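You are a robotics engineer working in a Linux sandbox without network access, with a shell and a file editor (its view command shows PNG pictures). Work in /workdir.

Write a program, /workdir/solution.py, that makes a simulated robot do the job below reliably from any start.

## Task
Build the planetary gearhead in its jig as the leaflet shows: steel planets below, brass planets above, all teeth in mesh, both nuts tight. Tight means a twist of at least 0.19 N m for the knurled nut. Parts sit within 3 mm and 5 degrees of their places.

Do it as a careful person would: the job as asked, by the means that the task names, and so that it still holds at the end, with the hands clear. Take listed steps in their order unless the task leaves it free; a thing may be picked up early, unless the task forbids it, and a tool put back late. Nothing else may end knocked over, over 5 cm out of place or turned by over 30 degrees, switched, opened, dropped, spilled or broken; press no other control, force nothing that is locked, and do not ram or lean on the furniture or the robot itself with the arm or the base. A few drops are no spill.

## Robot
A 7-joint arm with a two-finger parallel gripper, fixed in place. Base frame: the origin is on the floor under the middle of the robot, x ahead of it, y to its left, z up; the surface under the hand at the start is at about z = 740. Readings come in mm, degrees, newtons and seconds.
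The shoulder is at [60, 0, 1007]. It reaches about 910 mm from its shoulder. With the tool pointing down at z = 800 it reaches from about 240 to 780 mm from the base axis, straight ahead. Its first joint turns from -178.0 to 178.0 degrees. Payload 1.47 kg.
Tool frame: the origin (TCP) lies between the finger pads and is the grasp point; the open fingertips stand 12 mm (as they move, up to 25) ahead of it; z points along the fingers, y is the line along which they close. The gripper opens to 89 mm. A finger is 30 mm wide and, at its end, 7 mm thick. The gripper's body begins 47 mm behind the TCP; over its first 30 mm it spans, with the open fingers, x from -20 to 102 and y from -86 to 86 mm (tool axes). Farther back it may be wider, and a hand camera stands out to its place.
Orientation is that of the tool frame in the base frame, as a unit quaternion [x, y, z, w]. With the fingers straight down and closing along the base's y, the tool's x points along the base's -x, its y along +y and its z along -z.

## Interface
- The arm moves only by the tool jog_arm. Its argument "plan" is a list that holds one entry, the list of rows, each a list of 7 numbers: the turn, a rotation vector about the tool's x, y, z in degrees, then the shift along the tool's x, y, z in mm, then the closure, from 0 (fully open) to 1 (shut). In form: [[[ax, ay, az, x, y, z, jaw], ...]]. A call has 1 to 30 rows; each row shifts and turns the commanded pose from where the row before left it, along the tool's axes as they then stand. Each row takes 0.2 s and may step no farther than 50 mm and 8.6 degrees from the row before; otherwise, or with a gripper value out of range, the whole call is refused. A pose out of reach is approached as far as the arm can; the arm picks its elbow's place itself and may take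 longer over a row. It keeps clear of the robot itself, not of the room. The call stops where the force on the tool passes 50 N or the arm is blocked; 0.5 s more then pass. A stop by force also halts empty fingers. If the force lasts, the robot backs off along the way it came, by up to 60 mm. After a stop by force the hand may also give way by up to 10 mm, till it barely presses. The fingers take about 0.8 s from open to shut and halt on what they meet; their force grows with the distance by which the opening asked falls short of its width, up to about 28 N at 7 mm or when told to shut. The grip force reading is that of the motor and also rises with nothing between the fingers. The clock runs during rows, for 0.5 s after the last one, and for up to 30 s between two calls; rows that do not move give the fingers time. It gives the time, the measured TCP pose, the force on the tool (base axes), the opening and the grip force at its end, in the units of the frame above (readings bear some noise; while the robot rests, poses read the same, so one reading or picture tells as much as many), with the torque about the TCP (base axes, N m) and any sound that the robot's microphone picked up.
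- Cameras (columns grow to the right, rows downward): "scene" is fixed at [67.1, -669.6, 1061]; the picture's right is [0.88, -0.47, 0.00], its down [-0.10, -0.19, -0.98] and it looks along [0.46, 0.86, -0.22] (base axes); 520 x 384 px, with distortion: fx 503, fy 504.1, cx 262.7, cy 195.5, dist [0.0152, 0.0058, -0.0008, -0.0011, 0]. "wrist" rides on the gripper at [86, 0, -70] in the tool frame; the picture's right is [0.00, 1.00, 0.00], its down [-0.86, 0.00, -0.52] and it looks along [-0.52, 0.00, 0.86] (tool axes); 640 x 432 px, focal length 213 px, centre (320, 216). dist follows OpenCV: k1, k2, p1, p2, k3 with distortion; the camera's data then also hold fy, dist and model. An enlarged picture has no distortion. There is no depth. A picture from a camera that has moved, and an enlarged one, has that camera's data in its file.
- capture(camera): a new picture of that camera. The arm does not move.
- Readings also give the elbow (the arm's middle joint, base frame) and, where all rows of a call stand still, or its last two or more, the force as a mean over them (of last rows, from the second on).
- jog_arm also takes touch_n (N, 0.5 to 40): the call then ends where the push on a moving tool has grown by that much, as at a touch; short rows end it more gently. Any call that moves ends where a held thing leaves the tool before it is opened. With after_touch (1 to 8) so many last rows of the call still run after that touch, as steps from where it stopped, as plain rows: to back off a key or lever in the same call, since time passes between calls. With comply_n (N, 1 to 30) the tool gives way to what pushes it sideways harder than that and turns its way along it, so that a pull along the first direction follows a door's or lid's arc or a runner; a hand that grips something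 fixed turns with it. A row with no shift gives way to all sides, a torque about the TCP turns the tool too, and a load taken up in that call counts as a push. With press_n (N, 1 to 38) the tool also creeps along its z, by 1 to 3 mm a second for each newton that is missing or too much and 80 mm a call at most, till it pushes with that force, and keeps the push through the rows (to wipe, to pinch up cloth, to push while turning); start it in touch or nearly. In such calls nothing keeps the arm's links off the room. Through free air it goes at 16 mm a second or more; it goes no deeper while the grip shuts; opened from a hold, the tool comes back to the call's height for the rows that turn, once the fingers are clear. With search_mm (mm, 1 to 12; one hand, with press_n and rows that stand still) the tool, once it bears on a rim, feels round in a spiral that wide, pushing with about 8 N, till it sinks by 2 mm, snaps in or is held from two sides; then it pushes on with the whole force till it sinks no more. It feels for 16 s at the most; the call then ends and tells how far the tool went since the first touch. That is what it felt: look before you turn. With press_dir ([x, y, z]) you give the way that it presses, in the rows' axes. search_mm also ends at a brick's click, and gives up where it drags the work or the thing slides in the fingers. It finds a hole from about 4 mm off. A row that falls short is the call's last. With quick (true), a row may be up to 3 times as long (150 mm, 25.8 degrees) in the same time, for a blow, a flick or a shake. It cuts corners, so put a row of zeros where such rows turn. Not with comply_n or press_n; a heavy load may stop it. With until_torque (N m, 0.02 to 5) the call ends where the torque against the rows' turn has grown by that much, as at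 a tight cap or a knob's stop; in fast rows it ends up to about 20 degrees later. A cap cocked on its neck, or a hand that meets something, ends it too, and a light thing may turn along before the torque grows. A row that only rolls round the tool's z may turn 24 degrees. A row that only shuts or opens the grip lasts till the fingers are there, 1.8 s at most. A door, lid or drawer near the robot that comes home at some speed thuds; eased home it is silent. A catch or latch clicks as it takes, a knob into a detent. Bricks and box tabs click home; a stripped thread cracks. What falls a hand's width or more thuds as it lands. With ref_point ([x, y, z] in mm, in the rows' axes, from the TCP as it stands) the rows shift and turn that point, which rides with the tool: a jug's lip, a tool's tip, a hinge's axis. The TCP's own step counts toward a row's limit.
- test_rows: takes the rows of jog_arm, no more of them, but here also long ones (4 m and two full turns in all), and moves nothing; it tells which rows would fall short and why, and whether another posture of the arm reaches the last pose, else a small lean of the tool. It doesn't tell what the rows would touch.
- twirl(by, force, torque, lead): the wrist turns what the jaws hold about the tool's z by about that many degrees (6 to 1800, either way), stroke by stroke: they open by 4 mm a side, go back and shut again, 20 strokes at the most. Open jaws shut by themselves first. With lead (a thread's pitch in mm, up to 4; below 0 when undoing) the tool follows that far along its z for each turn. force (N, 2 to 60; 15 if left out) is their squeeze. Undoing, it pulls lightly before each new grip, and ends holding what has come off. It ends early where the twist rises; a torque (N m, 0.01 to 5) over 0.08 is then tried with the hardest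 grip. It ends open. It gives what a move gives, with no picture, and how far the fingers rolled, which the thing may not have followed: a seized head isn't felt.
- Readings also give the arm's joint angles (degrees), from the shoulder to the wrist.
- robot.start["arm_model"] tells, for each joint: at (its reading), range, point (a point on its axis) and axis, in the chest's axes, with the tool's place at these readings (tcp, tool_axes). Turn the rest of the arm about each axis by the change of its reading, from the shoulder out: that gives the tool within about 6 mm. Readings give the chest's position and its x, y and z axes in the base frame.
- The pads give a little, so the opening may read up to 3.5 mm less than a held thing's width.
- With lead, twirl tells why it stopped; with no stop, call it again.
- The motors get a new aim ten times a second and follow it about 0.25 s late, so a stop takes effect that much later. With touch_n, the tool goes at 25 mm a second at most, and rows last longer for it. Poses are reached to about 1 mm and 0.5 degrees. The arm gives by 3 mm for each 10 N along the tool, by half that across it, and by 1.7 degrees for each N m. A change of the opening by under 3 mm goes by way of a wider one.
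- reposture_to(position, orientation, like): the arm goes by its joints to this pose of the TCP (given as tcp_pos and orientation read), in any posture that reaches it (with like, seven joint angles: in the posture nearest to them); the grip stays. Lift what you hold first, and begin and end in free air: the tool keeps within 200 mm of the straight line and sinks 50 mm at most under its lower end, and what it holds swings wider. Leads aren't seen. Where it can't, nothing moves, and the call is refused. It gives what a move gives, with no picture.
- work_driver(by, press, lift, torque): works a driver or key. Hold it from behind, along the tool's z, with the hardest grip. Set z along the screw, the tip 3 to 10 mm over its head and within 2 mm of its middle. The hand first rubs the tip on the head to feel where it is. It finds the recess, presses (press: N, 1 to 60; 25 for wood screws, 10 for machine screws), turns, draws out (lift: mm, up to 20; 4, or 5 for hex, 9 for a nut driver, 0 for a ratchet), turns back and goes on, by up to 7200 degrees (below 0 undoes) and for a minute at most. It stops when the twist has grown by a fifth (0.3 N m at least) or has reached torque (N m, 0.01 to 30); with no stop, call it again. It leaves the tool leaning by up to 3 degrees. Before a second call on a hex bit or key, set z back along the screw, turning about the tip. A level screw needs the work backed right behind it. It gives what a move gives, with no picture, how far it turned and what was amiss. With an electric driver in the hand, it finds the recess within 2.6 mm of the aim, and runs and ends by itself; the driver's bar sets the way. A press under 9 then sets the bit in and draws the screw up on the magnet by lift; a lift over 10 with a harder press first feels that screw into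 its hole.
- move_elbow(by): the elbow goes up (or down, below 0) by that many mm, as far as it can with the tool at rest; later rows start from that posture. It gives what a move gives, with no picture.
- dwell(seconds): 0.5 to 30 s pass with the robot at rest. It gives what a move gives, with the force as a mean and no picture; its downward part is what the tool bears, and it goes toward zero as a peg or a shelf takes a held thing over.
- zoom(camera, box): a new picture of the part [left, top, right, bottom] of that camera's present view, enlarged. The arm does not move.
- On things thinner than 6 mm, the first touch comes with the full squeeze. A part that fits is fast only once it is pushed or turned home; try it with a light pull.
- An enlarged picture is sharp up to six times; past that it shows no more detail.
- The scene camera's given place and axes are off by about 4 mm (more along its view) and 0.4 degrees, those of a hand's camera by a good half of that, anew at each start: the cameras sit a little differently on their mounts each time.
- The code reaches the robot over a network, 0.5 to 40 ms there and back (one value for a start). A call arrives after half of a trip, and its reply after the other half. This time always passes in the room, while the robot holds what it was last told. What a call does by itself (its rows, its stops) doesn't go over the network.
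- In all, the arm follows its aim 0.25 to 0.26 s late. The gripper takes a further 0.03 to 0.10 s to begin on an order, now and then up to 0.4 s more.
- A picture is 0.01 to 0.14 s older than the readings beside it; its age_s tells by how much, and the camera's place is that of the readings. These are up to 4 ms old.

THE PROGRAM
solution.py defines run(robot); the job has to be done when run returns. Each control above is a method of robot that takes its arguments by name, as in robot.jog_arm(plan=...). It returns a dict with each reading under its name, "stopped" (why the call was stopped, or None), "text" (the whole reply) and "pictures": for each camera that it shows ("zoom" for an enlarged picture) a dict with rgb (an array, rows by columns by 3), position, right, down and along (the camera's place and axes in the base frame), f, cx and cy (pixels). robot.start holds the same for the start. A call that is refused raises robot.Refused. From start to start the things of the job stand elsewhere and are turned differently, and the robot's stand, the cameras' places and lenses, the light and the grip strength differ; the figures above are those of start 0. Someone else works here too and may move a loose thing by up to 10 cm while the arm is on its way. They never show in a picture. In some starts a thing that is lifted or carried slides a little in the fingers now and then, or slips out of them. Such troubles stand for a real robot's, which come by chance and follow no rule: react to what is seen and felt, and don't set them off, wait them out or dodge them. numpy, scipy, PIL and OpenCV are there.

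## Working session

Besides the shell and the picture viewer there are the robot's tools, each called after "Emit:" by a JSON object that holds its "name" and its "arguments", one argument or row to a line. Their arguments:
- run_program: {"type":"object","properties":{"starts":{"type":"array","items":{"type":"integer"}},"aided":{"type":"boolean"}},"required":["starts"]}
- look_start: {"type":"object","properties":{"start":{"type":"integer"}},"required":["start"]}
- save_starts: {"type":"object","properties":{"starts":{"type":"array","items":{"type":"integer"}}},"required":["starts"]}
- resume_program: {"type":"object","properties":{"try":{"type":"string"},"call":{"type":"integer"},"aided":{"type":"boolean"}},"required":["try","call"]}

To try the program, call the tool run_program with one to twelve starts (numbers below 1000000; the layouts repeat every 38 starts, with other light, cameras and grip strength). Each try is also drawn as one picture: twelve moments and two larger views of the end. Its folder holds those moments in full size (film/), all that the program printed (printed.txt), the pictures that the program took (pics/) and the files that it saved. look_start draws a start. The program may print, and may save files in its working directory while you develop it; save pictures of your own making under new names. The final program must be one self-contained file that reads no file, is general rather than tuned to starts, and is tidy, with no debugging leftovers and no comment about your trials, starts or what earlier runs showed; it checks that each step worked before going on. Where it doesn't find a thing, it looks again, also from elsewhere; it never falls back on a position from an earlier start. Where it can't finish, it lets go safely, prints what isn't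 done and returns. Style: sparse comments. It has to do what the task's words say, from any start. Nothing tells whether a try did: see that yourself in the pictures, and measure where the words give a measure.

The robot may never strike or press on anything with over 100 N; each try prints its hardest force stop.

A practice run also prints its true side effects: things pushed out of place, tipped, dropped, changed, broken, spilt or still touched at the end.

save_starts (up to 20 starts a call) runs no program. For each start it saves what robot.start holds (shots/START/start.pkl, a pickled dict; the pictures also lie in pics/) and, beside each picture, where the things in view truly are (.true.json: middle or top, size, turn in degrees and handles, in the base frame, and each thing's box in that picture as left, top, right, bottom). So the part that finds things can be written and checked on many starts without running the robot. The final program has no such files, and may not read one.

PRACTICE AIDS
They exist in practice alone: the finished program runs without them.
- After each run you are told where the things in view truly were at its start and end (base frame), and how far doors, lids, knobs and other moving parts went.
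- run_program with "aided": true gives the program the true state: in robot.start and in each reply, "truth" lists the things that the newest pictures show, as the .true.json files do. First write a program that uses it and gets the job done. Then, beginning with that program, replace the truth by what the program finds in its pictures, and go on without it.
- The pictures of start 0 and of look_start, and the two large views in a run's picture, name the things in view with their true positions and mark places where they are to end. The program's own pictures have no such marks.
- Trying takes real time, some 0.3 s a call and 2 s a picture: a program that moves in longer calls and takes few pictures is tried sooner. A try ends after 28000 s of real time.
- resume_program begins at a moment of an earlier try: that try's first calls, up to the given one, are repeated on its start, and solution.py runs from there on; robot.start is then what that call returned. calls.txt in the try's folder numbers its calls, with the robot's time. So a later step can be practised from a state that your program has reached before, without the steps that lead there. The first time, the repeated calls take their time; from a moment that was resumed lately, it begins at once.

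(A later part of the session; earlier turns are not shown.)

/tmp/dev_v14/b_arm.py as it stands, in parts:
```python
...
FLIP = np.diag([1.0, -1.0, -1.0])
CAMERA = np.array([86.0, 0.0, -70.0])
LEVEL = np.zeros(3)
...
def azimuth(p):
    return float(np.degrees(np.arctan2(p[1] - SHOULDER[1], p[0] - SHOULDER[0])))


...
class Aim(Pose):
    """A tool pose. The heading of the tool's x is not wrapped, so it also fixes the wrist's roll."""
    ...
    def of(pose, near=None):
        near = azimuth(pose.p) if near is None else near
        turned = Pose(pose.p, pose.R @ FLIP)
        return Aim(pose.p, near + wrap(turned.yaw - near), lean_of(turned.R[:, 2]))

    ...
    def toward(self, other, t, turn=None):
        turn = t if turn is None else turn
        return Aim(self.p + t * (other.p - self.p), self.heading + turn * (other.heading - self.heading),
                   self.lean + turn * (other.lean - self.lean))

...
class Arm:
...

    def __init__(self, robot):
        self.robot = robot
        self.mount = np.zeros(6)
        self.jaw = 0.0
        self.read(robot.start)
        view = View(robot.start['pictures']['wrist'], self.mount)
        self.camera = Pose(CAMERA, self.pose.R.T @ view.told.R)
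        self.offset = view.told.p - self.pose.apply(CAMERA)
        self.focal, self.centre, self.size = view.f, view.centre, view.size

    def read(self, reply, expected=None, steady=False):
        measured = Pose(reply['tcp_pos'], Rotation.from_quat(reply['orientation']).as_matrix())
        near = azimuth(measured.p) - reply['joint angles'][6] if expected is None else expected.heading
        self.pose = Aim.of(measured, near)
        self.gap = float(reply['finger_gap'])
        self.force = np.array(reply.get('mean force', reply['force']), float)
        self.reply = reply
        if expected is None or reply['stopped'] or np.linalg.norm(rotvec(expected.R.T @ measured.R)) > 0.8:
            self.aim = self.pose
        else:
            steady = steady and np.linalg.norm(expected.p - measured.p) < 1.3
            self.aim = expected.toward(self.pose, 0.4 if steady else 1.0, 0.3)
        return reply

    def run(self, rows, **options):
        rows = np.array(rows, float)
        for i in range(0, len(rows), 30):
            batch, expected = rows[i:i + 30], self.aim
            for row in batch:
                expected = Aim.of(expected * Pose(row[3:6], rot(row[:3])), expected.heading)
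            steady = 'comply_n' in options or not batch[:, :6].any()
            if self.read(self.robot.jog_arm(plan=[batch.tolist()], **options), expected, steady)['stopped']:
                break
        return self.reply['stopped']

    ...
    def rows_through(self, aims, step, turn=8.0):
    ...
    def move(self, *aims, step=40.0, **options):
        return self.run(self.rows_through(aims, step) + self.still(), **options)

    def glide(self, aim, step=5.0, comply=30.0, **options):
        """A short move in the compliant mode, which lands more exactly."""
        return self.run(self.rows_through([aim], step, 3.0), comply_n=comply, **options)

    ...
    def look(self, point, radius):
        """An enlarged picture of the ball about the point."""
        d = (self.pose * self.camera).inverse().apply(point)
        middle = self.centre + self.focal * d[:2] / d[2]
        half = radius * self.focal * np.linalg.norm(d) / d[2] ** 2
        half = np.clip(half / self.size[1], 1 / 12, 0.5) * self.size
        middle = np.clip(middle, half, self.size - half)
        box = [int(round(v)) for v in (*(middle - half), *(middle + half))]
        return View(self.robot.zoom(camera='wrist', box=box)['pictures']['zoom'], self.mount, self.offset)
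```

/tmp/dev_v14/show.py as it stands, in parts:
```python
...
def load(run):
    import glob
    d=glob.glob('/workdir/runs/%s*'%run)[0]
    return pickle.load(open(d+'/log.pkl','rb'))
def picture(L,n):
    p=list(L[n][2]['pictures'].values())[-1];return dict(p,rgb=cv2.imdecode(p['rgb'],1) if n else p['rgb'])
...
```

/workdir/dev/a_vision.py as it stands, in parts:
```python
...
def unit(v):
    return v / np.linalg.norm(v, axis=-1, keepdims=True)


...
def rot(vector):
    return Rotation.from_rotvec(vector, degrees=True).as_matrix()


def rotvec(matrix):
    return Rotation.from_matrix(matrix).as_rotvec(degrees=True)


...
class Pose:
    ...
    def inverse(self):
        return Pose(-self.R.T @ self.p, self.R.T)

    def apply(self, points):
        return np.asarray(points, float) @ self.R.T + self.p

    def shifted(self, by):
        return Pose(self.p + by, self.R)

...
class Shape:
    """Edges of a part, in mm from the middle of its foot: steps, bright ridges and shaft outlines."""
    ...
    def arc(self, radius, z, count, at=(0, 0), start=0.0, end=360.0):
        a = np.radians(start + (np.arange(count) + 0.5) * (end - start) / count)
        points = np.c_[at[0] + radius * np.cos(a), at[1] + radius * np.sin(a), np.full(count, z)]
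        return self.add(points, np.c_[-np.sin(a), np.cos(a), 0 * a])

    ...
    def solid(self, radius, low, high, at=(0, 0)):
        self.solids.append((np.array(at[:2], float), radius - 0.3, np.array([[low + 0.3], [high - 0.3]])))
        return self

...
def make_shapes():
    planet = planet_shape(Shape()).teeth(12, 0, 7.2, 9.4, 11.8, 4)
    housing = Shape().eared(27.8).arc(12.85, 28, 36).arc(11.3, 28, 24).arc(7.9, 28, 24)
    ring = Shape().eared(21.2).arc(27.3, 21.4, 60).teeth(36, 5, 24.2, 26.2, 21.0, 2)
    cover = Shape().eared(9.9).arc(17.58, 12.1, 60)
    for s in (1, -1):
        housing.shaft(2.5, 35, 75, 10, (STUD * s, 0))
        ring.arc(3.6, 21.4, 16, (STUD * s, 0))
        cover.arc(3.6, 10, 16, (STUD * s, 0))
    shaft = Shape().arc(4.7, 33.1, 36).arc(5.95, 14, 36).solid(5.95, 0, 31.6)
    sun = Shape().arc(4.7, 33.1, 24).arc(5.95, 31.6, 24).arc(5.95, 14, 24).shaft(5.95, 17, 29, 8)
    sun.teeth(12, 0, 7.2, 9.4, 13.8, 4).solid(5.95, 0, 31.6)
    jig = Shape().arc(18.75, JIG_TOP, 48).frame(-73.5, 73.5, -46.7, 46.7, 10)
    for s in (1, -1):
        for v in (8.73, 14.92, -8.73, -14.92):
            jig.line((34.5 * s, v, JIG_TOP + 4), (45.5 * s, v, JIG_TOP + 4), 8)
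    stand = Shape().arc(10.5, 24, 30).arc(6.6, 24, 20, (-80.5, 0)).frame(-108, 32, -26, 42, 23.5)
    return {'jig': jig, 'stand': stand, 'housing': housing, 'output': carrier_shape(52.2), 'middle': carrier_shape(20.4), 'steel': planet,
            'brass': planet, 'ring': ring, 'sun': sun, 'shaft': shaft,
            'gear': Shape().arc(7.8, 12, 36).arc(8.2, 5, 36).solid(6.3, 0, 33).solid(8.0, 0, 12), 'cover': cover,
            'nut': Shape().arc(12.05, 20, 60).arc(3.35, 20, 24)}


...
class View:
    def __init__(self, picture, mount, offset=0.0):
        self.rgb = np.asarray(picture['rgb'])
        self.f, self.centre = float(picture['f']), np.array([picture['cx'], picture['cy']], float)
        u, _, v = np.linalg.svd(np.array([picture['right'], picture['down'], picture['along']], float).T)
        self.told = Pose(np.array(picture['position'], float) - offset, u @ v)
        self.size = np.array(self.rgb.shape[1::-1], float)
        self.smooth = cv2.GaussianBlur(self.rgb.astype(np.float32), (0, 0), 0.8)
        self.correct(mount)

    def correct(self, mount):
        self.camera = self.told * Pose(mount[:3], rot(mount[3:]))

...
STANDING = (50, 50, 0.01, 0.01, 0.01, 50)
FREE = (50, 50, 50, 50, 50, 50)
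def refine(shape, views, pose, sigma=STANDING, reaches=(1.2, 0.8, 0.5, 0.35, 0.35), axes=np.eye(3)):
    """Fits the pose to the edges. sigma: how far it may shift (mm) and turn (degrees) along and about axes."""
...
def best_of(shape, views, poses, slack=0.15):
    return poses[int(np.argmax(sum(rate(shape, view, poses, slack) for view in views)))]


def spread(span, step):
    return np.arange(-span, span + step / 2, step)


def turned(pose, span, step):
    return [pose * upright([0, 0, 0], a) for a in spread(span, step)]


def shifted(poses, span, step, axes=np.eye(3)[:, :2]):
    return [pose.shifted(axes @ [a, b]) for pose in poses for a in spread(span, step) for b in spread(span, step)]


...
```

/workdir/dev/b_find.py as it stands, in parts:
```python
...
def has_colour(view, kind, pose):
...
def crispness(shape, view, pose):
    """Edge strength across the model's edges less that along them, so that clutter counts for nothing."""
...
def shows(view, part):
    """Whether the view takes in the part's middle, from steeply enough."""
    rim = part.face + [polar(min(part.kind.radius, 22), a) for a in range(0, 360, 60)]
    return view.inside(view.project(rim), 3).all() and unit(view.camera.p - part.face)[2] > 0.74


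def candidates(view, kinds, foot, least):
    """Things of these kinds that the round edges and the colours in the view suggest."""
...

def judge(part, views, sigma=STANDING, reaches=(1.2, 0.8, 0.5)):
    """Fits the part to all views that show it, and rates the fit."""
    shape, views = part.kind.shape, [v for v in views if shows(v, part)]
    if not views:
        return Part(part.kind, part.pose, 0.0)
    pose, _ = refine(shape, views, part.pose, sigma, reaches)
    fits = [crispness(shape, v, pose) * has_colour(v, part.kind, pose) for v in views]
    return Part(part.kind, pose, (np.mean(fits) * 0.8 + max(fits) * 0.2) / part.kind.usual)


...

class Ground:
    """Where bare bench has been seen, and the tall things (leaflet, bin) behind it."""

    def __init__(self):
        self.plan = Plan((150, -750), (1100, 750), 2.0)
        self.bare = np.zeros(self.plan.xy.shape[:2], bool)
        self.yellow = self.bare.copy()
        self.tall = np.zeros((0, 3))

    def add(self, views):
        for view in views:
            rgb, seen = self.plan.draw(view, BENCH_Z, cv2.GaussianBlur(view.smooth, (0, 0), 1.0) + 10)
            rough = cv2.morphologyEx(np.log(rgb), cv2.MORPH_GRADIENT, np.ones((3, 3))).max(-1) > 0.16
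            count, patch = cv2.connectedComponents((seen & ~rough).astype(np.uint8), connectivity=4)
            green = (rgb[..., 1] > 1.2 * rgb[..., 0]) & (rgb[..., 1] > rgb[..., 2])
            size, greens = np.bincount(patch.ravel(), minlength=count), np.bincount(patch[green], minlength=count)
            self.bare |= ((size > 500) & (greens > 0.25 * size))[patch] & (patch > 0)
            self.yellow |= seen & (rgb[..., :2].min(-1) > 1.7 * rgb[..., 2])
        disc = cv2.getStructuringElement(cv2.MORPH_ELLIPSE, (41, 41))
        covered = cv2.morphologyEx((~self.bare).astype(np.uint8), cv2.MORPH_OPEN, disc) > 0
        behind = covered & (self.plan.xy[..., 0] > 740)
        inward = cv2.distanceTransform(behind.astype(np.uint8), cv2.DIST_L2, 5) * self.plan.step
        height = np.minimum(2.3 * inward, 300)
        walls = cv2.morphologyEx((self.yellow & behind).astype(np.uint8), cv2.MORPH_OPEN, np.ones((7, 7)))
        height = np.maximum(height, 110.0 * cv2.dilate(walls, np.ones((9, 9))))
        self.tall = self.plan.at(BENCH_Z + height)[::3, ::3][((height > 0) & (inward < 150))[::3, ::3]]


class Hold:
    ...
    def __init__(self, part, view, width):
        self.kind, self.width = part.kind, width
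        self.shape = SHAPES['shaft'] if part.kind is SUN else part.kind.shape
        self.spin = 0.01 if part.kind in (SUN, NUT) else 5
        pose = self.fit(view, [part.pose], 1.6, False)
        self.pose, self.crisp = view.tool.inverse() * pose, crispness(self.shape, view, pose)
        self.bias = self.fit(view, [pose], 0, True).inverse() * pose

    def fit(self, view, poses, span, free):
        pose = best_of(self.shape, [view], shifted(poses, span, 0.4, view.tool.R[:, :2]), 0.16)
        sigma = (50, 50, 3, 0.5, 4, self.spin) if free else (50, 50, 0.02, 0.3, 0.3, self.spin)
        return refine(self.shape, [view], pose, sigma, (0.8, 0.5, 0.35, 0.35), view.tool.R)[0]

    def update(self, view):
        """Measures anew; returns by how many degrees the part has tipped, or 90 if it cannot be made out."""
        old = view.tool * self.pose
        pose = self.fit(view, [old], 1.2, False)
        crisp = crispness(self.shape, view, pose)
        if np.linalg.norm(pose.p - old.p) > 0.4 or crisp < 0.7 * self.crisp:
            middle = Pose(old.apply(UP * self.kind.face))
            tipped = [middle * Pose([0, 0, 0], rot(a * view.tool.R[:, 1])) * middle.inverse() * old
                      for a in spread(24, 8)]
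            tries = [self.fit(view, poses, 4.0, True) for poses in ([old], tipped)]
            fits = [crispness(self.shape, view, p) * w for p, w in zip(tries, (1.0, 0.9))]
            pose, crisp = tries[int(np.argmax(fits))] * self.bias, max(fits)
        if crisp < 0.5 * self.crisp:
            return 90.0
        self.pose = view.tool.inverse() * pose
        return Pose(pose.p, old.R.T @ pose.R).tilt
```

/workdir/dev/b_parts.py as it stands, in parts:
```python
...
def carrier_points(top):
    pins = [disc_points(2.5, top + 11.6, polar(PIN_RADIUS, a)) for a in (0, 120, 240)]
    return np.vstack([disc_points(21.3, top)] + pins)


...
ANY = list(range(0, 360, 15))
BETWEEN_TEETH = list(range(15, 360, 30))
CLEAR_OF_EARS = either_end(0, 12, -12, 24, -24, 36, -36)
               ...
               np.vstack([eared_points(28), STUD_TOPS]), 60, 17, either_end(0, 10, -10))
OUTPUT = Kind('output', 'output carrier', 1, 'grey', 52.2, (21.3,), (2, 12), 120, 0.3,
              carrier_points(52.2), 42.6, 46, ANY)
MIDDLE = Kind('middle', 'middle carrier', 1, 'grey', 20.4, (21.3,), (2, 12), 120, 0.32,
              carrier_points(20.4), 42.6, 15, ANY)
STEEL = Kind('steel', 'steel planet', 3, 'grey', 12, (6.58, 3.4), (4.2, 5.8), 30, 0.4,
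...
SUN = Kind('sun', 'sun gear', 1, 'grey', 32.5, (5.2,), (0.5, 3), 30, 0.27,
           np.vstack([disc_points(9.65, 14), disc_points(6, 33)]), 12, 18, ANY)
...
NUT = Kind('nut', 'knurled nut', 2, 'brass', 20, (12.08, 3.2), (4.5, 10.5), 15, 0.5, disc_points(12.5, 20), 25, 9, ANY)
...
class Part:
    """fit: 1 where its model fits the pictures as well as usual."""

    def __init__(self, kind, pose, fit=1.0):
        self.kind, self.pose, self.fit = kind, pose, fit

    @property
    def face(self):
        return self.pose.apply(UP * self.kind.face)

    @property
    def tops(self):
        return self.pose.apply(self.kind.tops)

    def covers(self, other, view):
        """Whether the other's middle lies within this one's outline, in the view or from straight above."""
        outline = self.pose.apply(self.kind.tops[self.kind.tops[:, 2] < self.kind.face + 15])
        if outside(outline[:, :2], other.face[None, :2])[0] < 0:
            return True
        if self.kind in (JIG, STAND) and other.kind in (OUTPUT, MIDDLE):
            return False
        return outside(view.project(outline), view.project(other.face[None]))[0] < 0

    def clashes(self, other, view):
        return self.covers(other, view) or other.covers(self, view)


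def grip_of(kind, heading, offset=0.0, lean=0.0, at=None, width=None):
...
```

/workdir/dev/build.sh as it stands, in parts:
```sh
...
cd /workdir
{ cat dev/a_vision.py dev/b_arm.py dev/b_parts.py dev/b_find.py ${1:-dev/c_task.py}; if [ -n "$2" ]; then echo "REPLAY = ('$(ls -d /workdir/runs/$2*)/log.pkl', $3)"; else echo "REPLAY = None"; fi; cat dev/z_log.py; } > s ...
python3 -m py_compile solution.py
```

View /tmp/a.png

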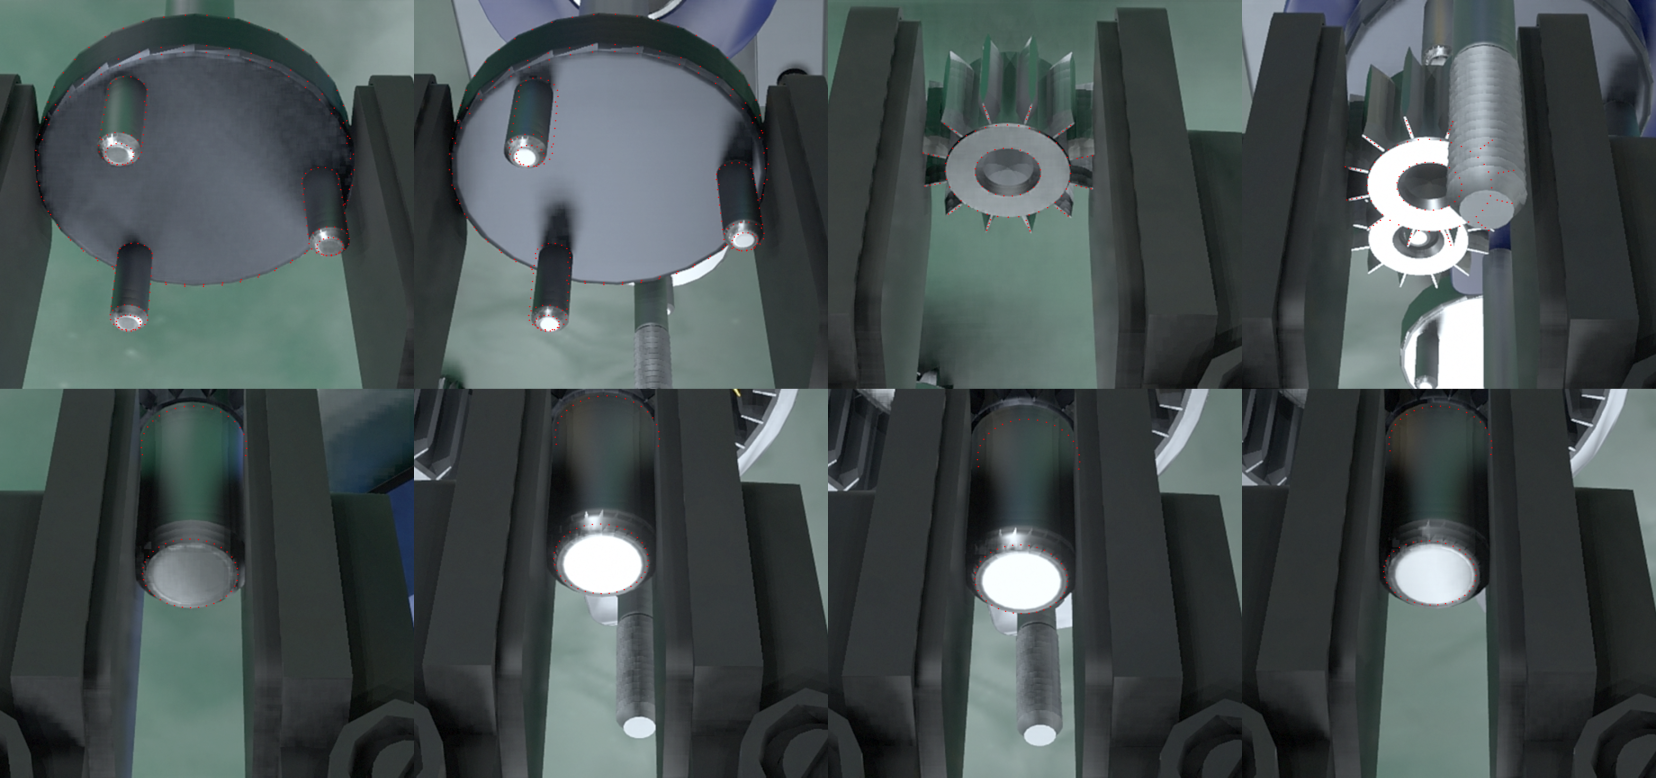

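```bash
cd /workdir; python3 - <<'E'
s=open('dev/a_vision.py').read()
s=s.replace("shaft = Shape().arc(4.7, 33.1, 36).arc(5.95, 14, 36).solid(5.95, 0, 31.6)","shaft = Shape().arc(4.1, 33.1, 24).arc(4.7, 33.1, 24).arc(5.95, 14, 60).solid(5.95, 0, 31.6)")
s=s.replace("    def __init__(self, picture, mount, offset=0.0):","    def __init__(self, picture, mount):").replace("Pose(np.array(picture['position'], float) - offset, u @ v)","Pose(picture['position'], u @ v)")
s=s.replace("        self.correct(mount)\n\n    def correct","        self.tool = None\n        self.correct(mount)\n\n    def correct")
open('dev/a_vision.py','w').write(s)

s=open('dev/b_find.py').read()
s=s.replace('''        self.spin = 0.01 if part.kind in (SUN, NUT) else 5
        pose = self.fit(view, [part.pose], 1.6, False)''','''        self.spin = 0.01 if part.kind in (SUN, NUT) else 6
        pose = self.fit(view, turned(part.pose, self.spin, 2), 1.6, False)''')
s=s.replace('''        sigma = (50, 50, 3, 0.5, 4, self.spin) if free else (50, 50, 0.02, 0.3, 0.3, self.spin)
''','''        depth = 3.0 if self.kind is not SUN else 0.2
        sigma = (50, 50, depth, 0.3, 4, self.spin) if free else (50, 50, 0.02, 0.2, 0.2, self.spin)
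''')
s=s.replace("pose = self.fit(view, [old], 1.2, False)","pose = self.fit(view, turned(old, self.spin, 2), 1.2, False)")
s=s.replace("for poses in ([old], tipped)]","for poses in ([pose], tipped)]")
# stock keeping
old=s[s.index("def judge("):s.index("class Ground")]
new='''def judge(part, views, sigma=STANDING, reaches=(1.2, 0.8, 0.5), shape=None):
    """Fits the part to all views that show it, and rates the fit."""
    shape, views = shape or part.kind.shape, [v for v in views if shows(v, part)]
    if not views:
        return Part(part.kind, part.pose, 0.0)
    pose, _ = refine(shape, views, part.pose, sigma, reaches)
    fits = [crispness(shape, v, pose) * has_colour(v, part.kind, pose) for v in views]
    return Part(part.kind, pose, (np.mean(fits) * 0.8 + max(fits) * 0.2) / part.kind.usual, part.astray)


def face_about(part, view):
    kind = part.kind
    part.pose = best_of(kind.shape, [view], turned(part.pose, kind.period / 2, min(3.0, 90 / kind.radius)), 0.3)


def recognise(views, kinds, foot, known=(), propped=False):
    """Rated guesses at the things in the views; a propped thing may stand a little raised and tilted."""
    out = list(known)
    for view in views:
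        for part in candidates(view, kinds, foot, 0.3 if propped else 0.38):
            kind = part.kind
            if any(p.kind is kind and p.fit > 0.7 and np.linalg.norm(p.pose.p - part.pose.p) < 4 for p in out):
                continue
            face_about(part, view)
            if propped:
                part = judge(part, [view], (50, 50, 5, 5, 5, 50), (2.0, 1.2, 0.8, 0.5))
            if crispness(kind.shape, view, part.pose) > 0.25 * kind.usual:
                out.append(judge(part, views, FREE, (3.0, 2.0, 1.2, 0.8, 0.5)) if propped else judge(part, views))
    return out


def recognise_raised(views, kind, bench):
    """Guesses at a part that stands about upright on other things, from a pair of views."""
    out = []
    for view in views:
        seen = []
        found = [p for z in range(0, 125, 9) for p in candidates(view, [kind], bench + z, 0.3)]
        for part in sorted(found, key=lambda p: -p.fit):
            ray = unit(part.face - view.camera.p)
            if len(seen) == 10 or any(np.linalg.norm(ray - other) < 0.012 for other in seen):
                continue
            seen.append(ray)
            face_about(part, view)
            part.pose = best_of(kind.shape, views, [part.pose.shifted(ray * d) for d in spread(30, 1.5)], 0.4)
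            part.astray = True
            out.append(judge(part, views, FREE, (3.0, 2.0, 1.2, 0.8, 0.5)))
    return [p for p in out if p.fit > 0.65 and p.pose.p[2] > bench - 4]


def sort_out(guesses, views, counts, rank):
    """The best guesses that do not explain the same spot, no more of a kind than there are."""
    out = []
    for part in sorted(guesses, key=rank, reverse=True):
        view = min(views, key=lambda v: np.linalg.norm(v.camera.p - part.face))
        rivals = [p for p in out if np.linalg.norm(p.face - part.face) < 150]
        if (part.fit > 0.5 and sum(p.kind is part.kind for p in out) < counts[part.kind]
                and not any(p.clashes(part, view) for p in rivals)):
            out.append(part)
    return out


'''
s=s.replace(old,new)
open('dev/b_find.py','w').write(s)

s=open('dev/b_parts.py').read()
s=s.replace('''    """fit: 1 where its model fits the pictures as well as usual."""

    def __init__(self, kind, pose, fit=1.0):
        self.kind, self.pose, self.fit = kind, pose, fit
''','''    """fit: 1 where its model fits the pictures as well as usual; astray: it has fallen or rests on other things."""

    def __init__(self, kind, pose, fit=1.0, astray=False):
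        self.kind, self.pose, self.fit, self.astray = kind, pose, fit, astray
''')
s=s.replace('''    def clashes(self, other, view):
''','''    def clashes(self, other, view):
        if self.astray or other.astray:
            return self.kind.colour == other.kind.colour and np.linalg.norm(self.face - other.face) < 6
''')
s=s.replace("carrier_points(52.2), 42.6, 46, ANY)","carrier_points(52.2), 42.6, 46, ON_FLATS)").replace("carrier_points(20.4), 42.6, 15, ANY)","carrier_points(20.4), 42.6, 15, ON_FLATS)")
s=s.replace("BETWEEN_TEETH = ","ON_FLATS = [a + 7.5 for a in ANY]\nBETWEEN_TEETH = ")
s=s.replace("120, 0.3,\n","120, 0.33,\n").replace("120, 0.32,\n","120, 0.33,\n")
open('dev/b_parts.py','w').write(s)

s=open('dev/b_arm.py').read()
s=s.replace("CAMERA = np.array([86.0, 0.0, -70.0])","CAMERA = np.array([85.6, 0.0, -70.0])")
old=s[s.index("    def __init__(self, robot):"):s.index("    def run(self, rows")]
new='''    def __init__(self, robot):
        self.robot = robot
        self.mount, self.offset = np.zeros(6), np.zeros(3)
        self.jaw, self.sightings = 0.0, []
        self.read(robot.start)
        view = self.view(robot.start['pictures']['wrist'])
        self.focal, self.centre, self.size = view.f, view.centre, view.size

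    def read(self, reply, expected=None, steady=False):
        measured = Pose(reply['tcp_pos'] + self.offset, Rotation.from_quat(reply['orientation']).as_matrix())
        self.joints = reply['joint angles']
        self.pose = Aim.of(measured, azimuth(measured.p) - self.joints[6] if expected is None else expected.heading)
        self.gap = float(reply['finger_gap'])
        self.force = np.array(reply.get('mean force', reply['force']), float)
        self.reply = reply
        self.stopped = reply['stopped'] or ('out of reach' if 'out of reach' in reply['text'] else '')
        if expected is None or self.stopped or np.linalg.norm(rotvec(expected.R.T @ measured.R)) > 0.8:
            self.aim = self.pose
        else:
            steady = steady and np.linalg.norm(expected.p - measured.p) < 1.3
            self.aim = expected.toward(self.pose, 0.4 if steady else 1.0, 0.3)

    def view(self, picture):
        """The picture as a view. The readings are brought into line with the camera's places, which lie a bit off."""
        view, tool = View(picture, self.mount), self.pose
        self.sightings.append(np.r_[view.told.p - tool.apply(CAMERA) + self.offset, rotvec(tool.R.T @ view.told.R)])
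        mean = np.mean(self.sightings, axis=0)
        change, self.offset = mean[:3] - self.offset, mean[:3]
        self.pose, self.aim = self.pose.shifted(change), self.aim.shifted(change)
        self.camera = Pose(CAMERA, rot(mean[3:]))
        view.tool = view.told * self.camera.inverse()
        return view

'''
s=s.replace(old,new)
s=s.replace('''            if self.read(self.robot.jog_arm(plan=[batch.tolist()], **options), expected, steady)['stopped']:
                break
        return self.reply['stopped']''','''            self.read(self.robot.jog_arm(plan=[batch.tolist()], **options), expected, steady)
            if self.stopped:
                return''')
s=s.replace("        return self.run(self.rows_through(aims","        self.run(self.rows_through(aims").replace("        return self.run(self.rows_through([aim]","        self.run(self.rows_through([aim]")
s=s.replace("        return View(self.robot.zoom(camera='wrist', box=box)['pictures']['zoom'], self.mount, self.offset)","        return self.view(self.robot.zoom(camera='wrist', box=box)['pictures']['zoom'])")
open('dev/b_arm.py','w').write(s)
E
python3 - <<'E'
import pickle
L,F=pickle.load(open('/workdir/runs/014_start1/log.pkl','rb'))
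print(L[181][2]['text'][-700:])
L,F=pickle.load(open('/workdir/runs/014_start9/log.pkl','rb'))
print(L[449][2]['text'])
print([k for k in L[393][2]])
E
python3 /tmp/k.py 014_start6 | grep -A6 "sun\|output"
```

```text
t: 272.9
tcp_pos: [591.3, 367.4, 920.9]
orientation: [0.711, -0.703, -0.003, -0.002]
force: [-0.6, 0.3, 0.1]
moment: [0.02, 0.0, -0.02]
finger_gap: 66.3
gripper_force: 0.0
joint angles: [175.3, -71.7, -89.2, 67.1, -73.2, 97.3, 152.9]
elbow: [338.2, 27.5, 1097.9]
out of reach, approached as far as the arm can: row 3 (row 3: joint 1 at its end (1 is at the shoulder); short by 26.0 mm and 0.0 degrees)
joints allow a turn about the tool's z of: [20.0, -320.0]
chest position: [0.1, -0.2, 1007.1]
chest axes: [[1.0, -0.0002, 0.0], [0.0002, 1.0, 0.0], [0.0, 0.0, 1.0]]
t: 974.7
tcp_pos: [590.4, 40.2, 879.3]
orientation: [0.983, -0.183, -0.005, -0.005]
force: [-0.4, 0.7, -0.5]
mean force: [0.2, -0.09, 0.05]
moment: [-0.01, 0.01, 0.02]
finger_gap: 37.8
gripper_force: 0.0
joint angles: [5.4, 17.4, -1.4, 109.6, 1.4, 53.4, 24.3]
elbow: [195.9, 14.8, 1272.4]
chest position: [0.1, -0.0, 1007.0]
chest axes: [[1.0, 0.0, 0.0], [0.0, 1.0, 0.0], [0.0, 0.0, 1.0]]
fingers rolled: 209.0
strokes: 4
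stopped: it turns too hard, or the strokes slip, at about 0.25 N m
['stopped', 'text', 't', 'tcp_pos', 'orientation', 'force', 'mean force', 'moment', 'finger_gap', 'gripper_force', 'joint angles', 'elbow', "joints allow a turn about the tool's z of", 'chest position', 'chest axes', 'truth', 'pictures']
6 71 output ref [ 0.41 -0.25 69.38] was [-0.01 -0.33 69.39] crisp 0.42 bias [-0.13 -0.62 -0.36] 0.3
       73 slide [ 0.19 -0.06  0.39] [-0.03  0.06 -3.79] r 0.1 crisp 0.45 true tilt 1 1.6s
6 93 steel ref [-2.93  0.16 29.57] was [-2.89  0.17 29.57] crisp 0.64 bias [ 0.27 -0.08  0.3 ] 0.1
       95 slide [ 0.22 -0.4  -0.02] [-0.14  0.2   0.1 ] r 0.2 crisp 0.62 true tilt 0 0.5s
6 118 steel ref [-2.47  0.22 29.02] was [-2.42  0.22 29.01] crisp 0.58 bias [0.9 0.2 0.9] 0.0
       120 slide [-0.83 -0.45 -0.19] [ 0.06 -0.65  0.44] r 0.7 crisp 0.33 true tilt 1 0.6s
6 144 steel ref [-3.13  0.19 31.47] was [-3.1   0.19 31.46] crisp 0.45 bias [0.49 0.11 0.97] 1.0
--
6 422 sun ref [-0.12 -0.28 42.79] was [-0.57 -0.55 42.79] crisp 0.35 bias [-0.59 -0.67 -0.  ] 2.7
       424 slide [ 0.13  0.05 -0.  ] [-0.03  0.03  0.01] r 0.0 crisp 0.38 true tilt 1 0.0s
       434 slide [ 1.13  0.12 -0.19] [-0.17  3.22  0.02] r 3.2 crisp 0.44 true tilt 3 0.6s
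       443 slide [ 0.86  0.08 -0.2 ] [-0.26  3.34  0.03] r 0.1 crisp 0.44 true tilt 2 0.0s
       452 slide [ 0.61  0.19 -0.2 ] [-0.31  3.41  0.04] r 0.1 crisp 0.41 true tilt 2 0.0s
       464 slide [ 0.6   0.22 -0.2 ] [-0.26  3.6   0.05] r 0.2 crisp 0.39 true tilt 1 0.0s
6 480 sun ref [ 0.24  0.39 43.09] was [-0.03 -0.13 43.09] crisp 0.32 bias [-0.19  0.68 -0.01] 2.0
```

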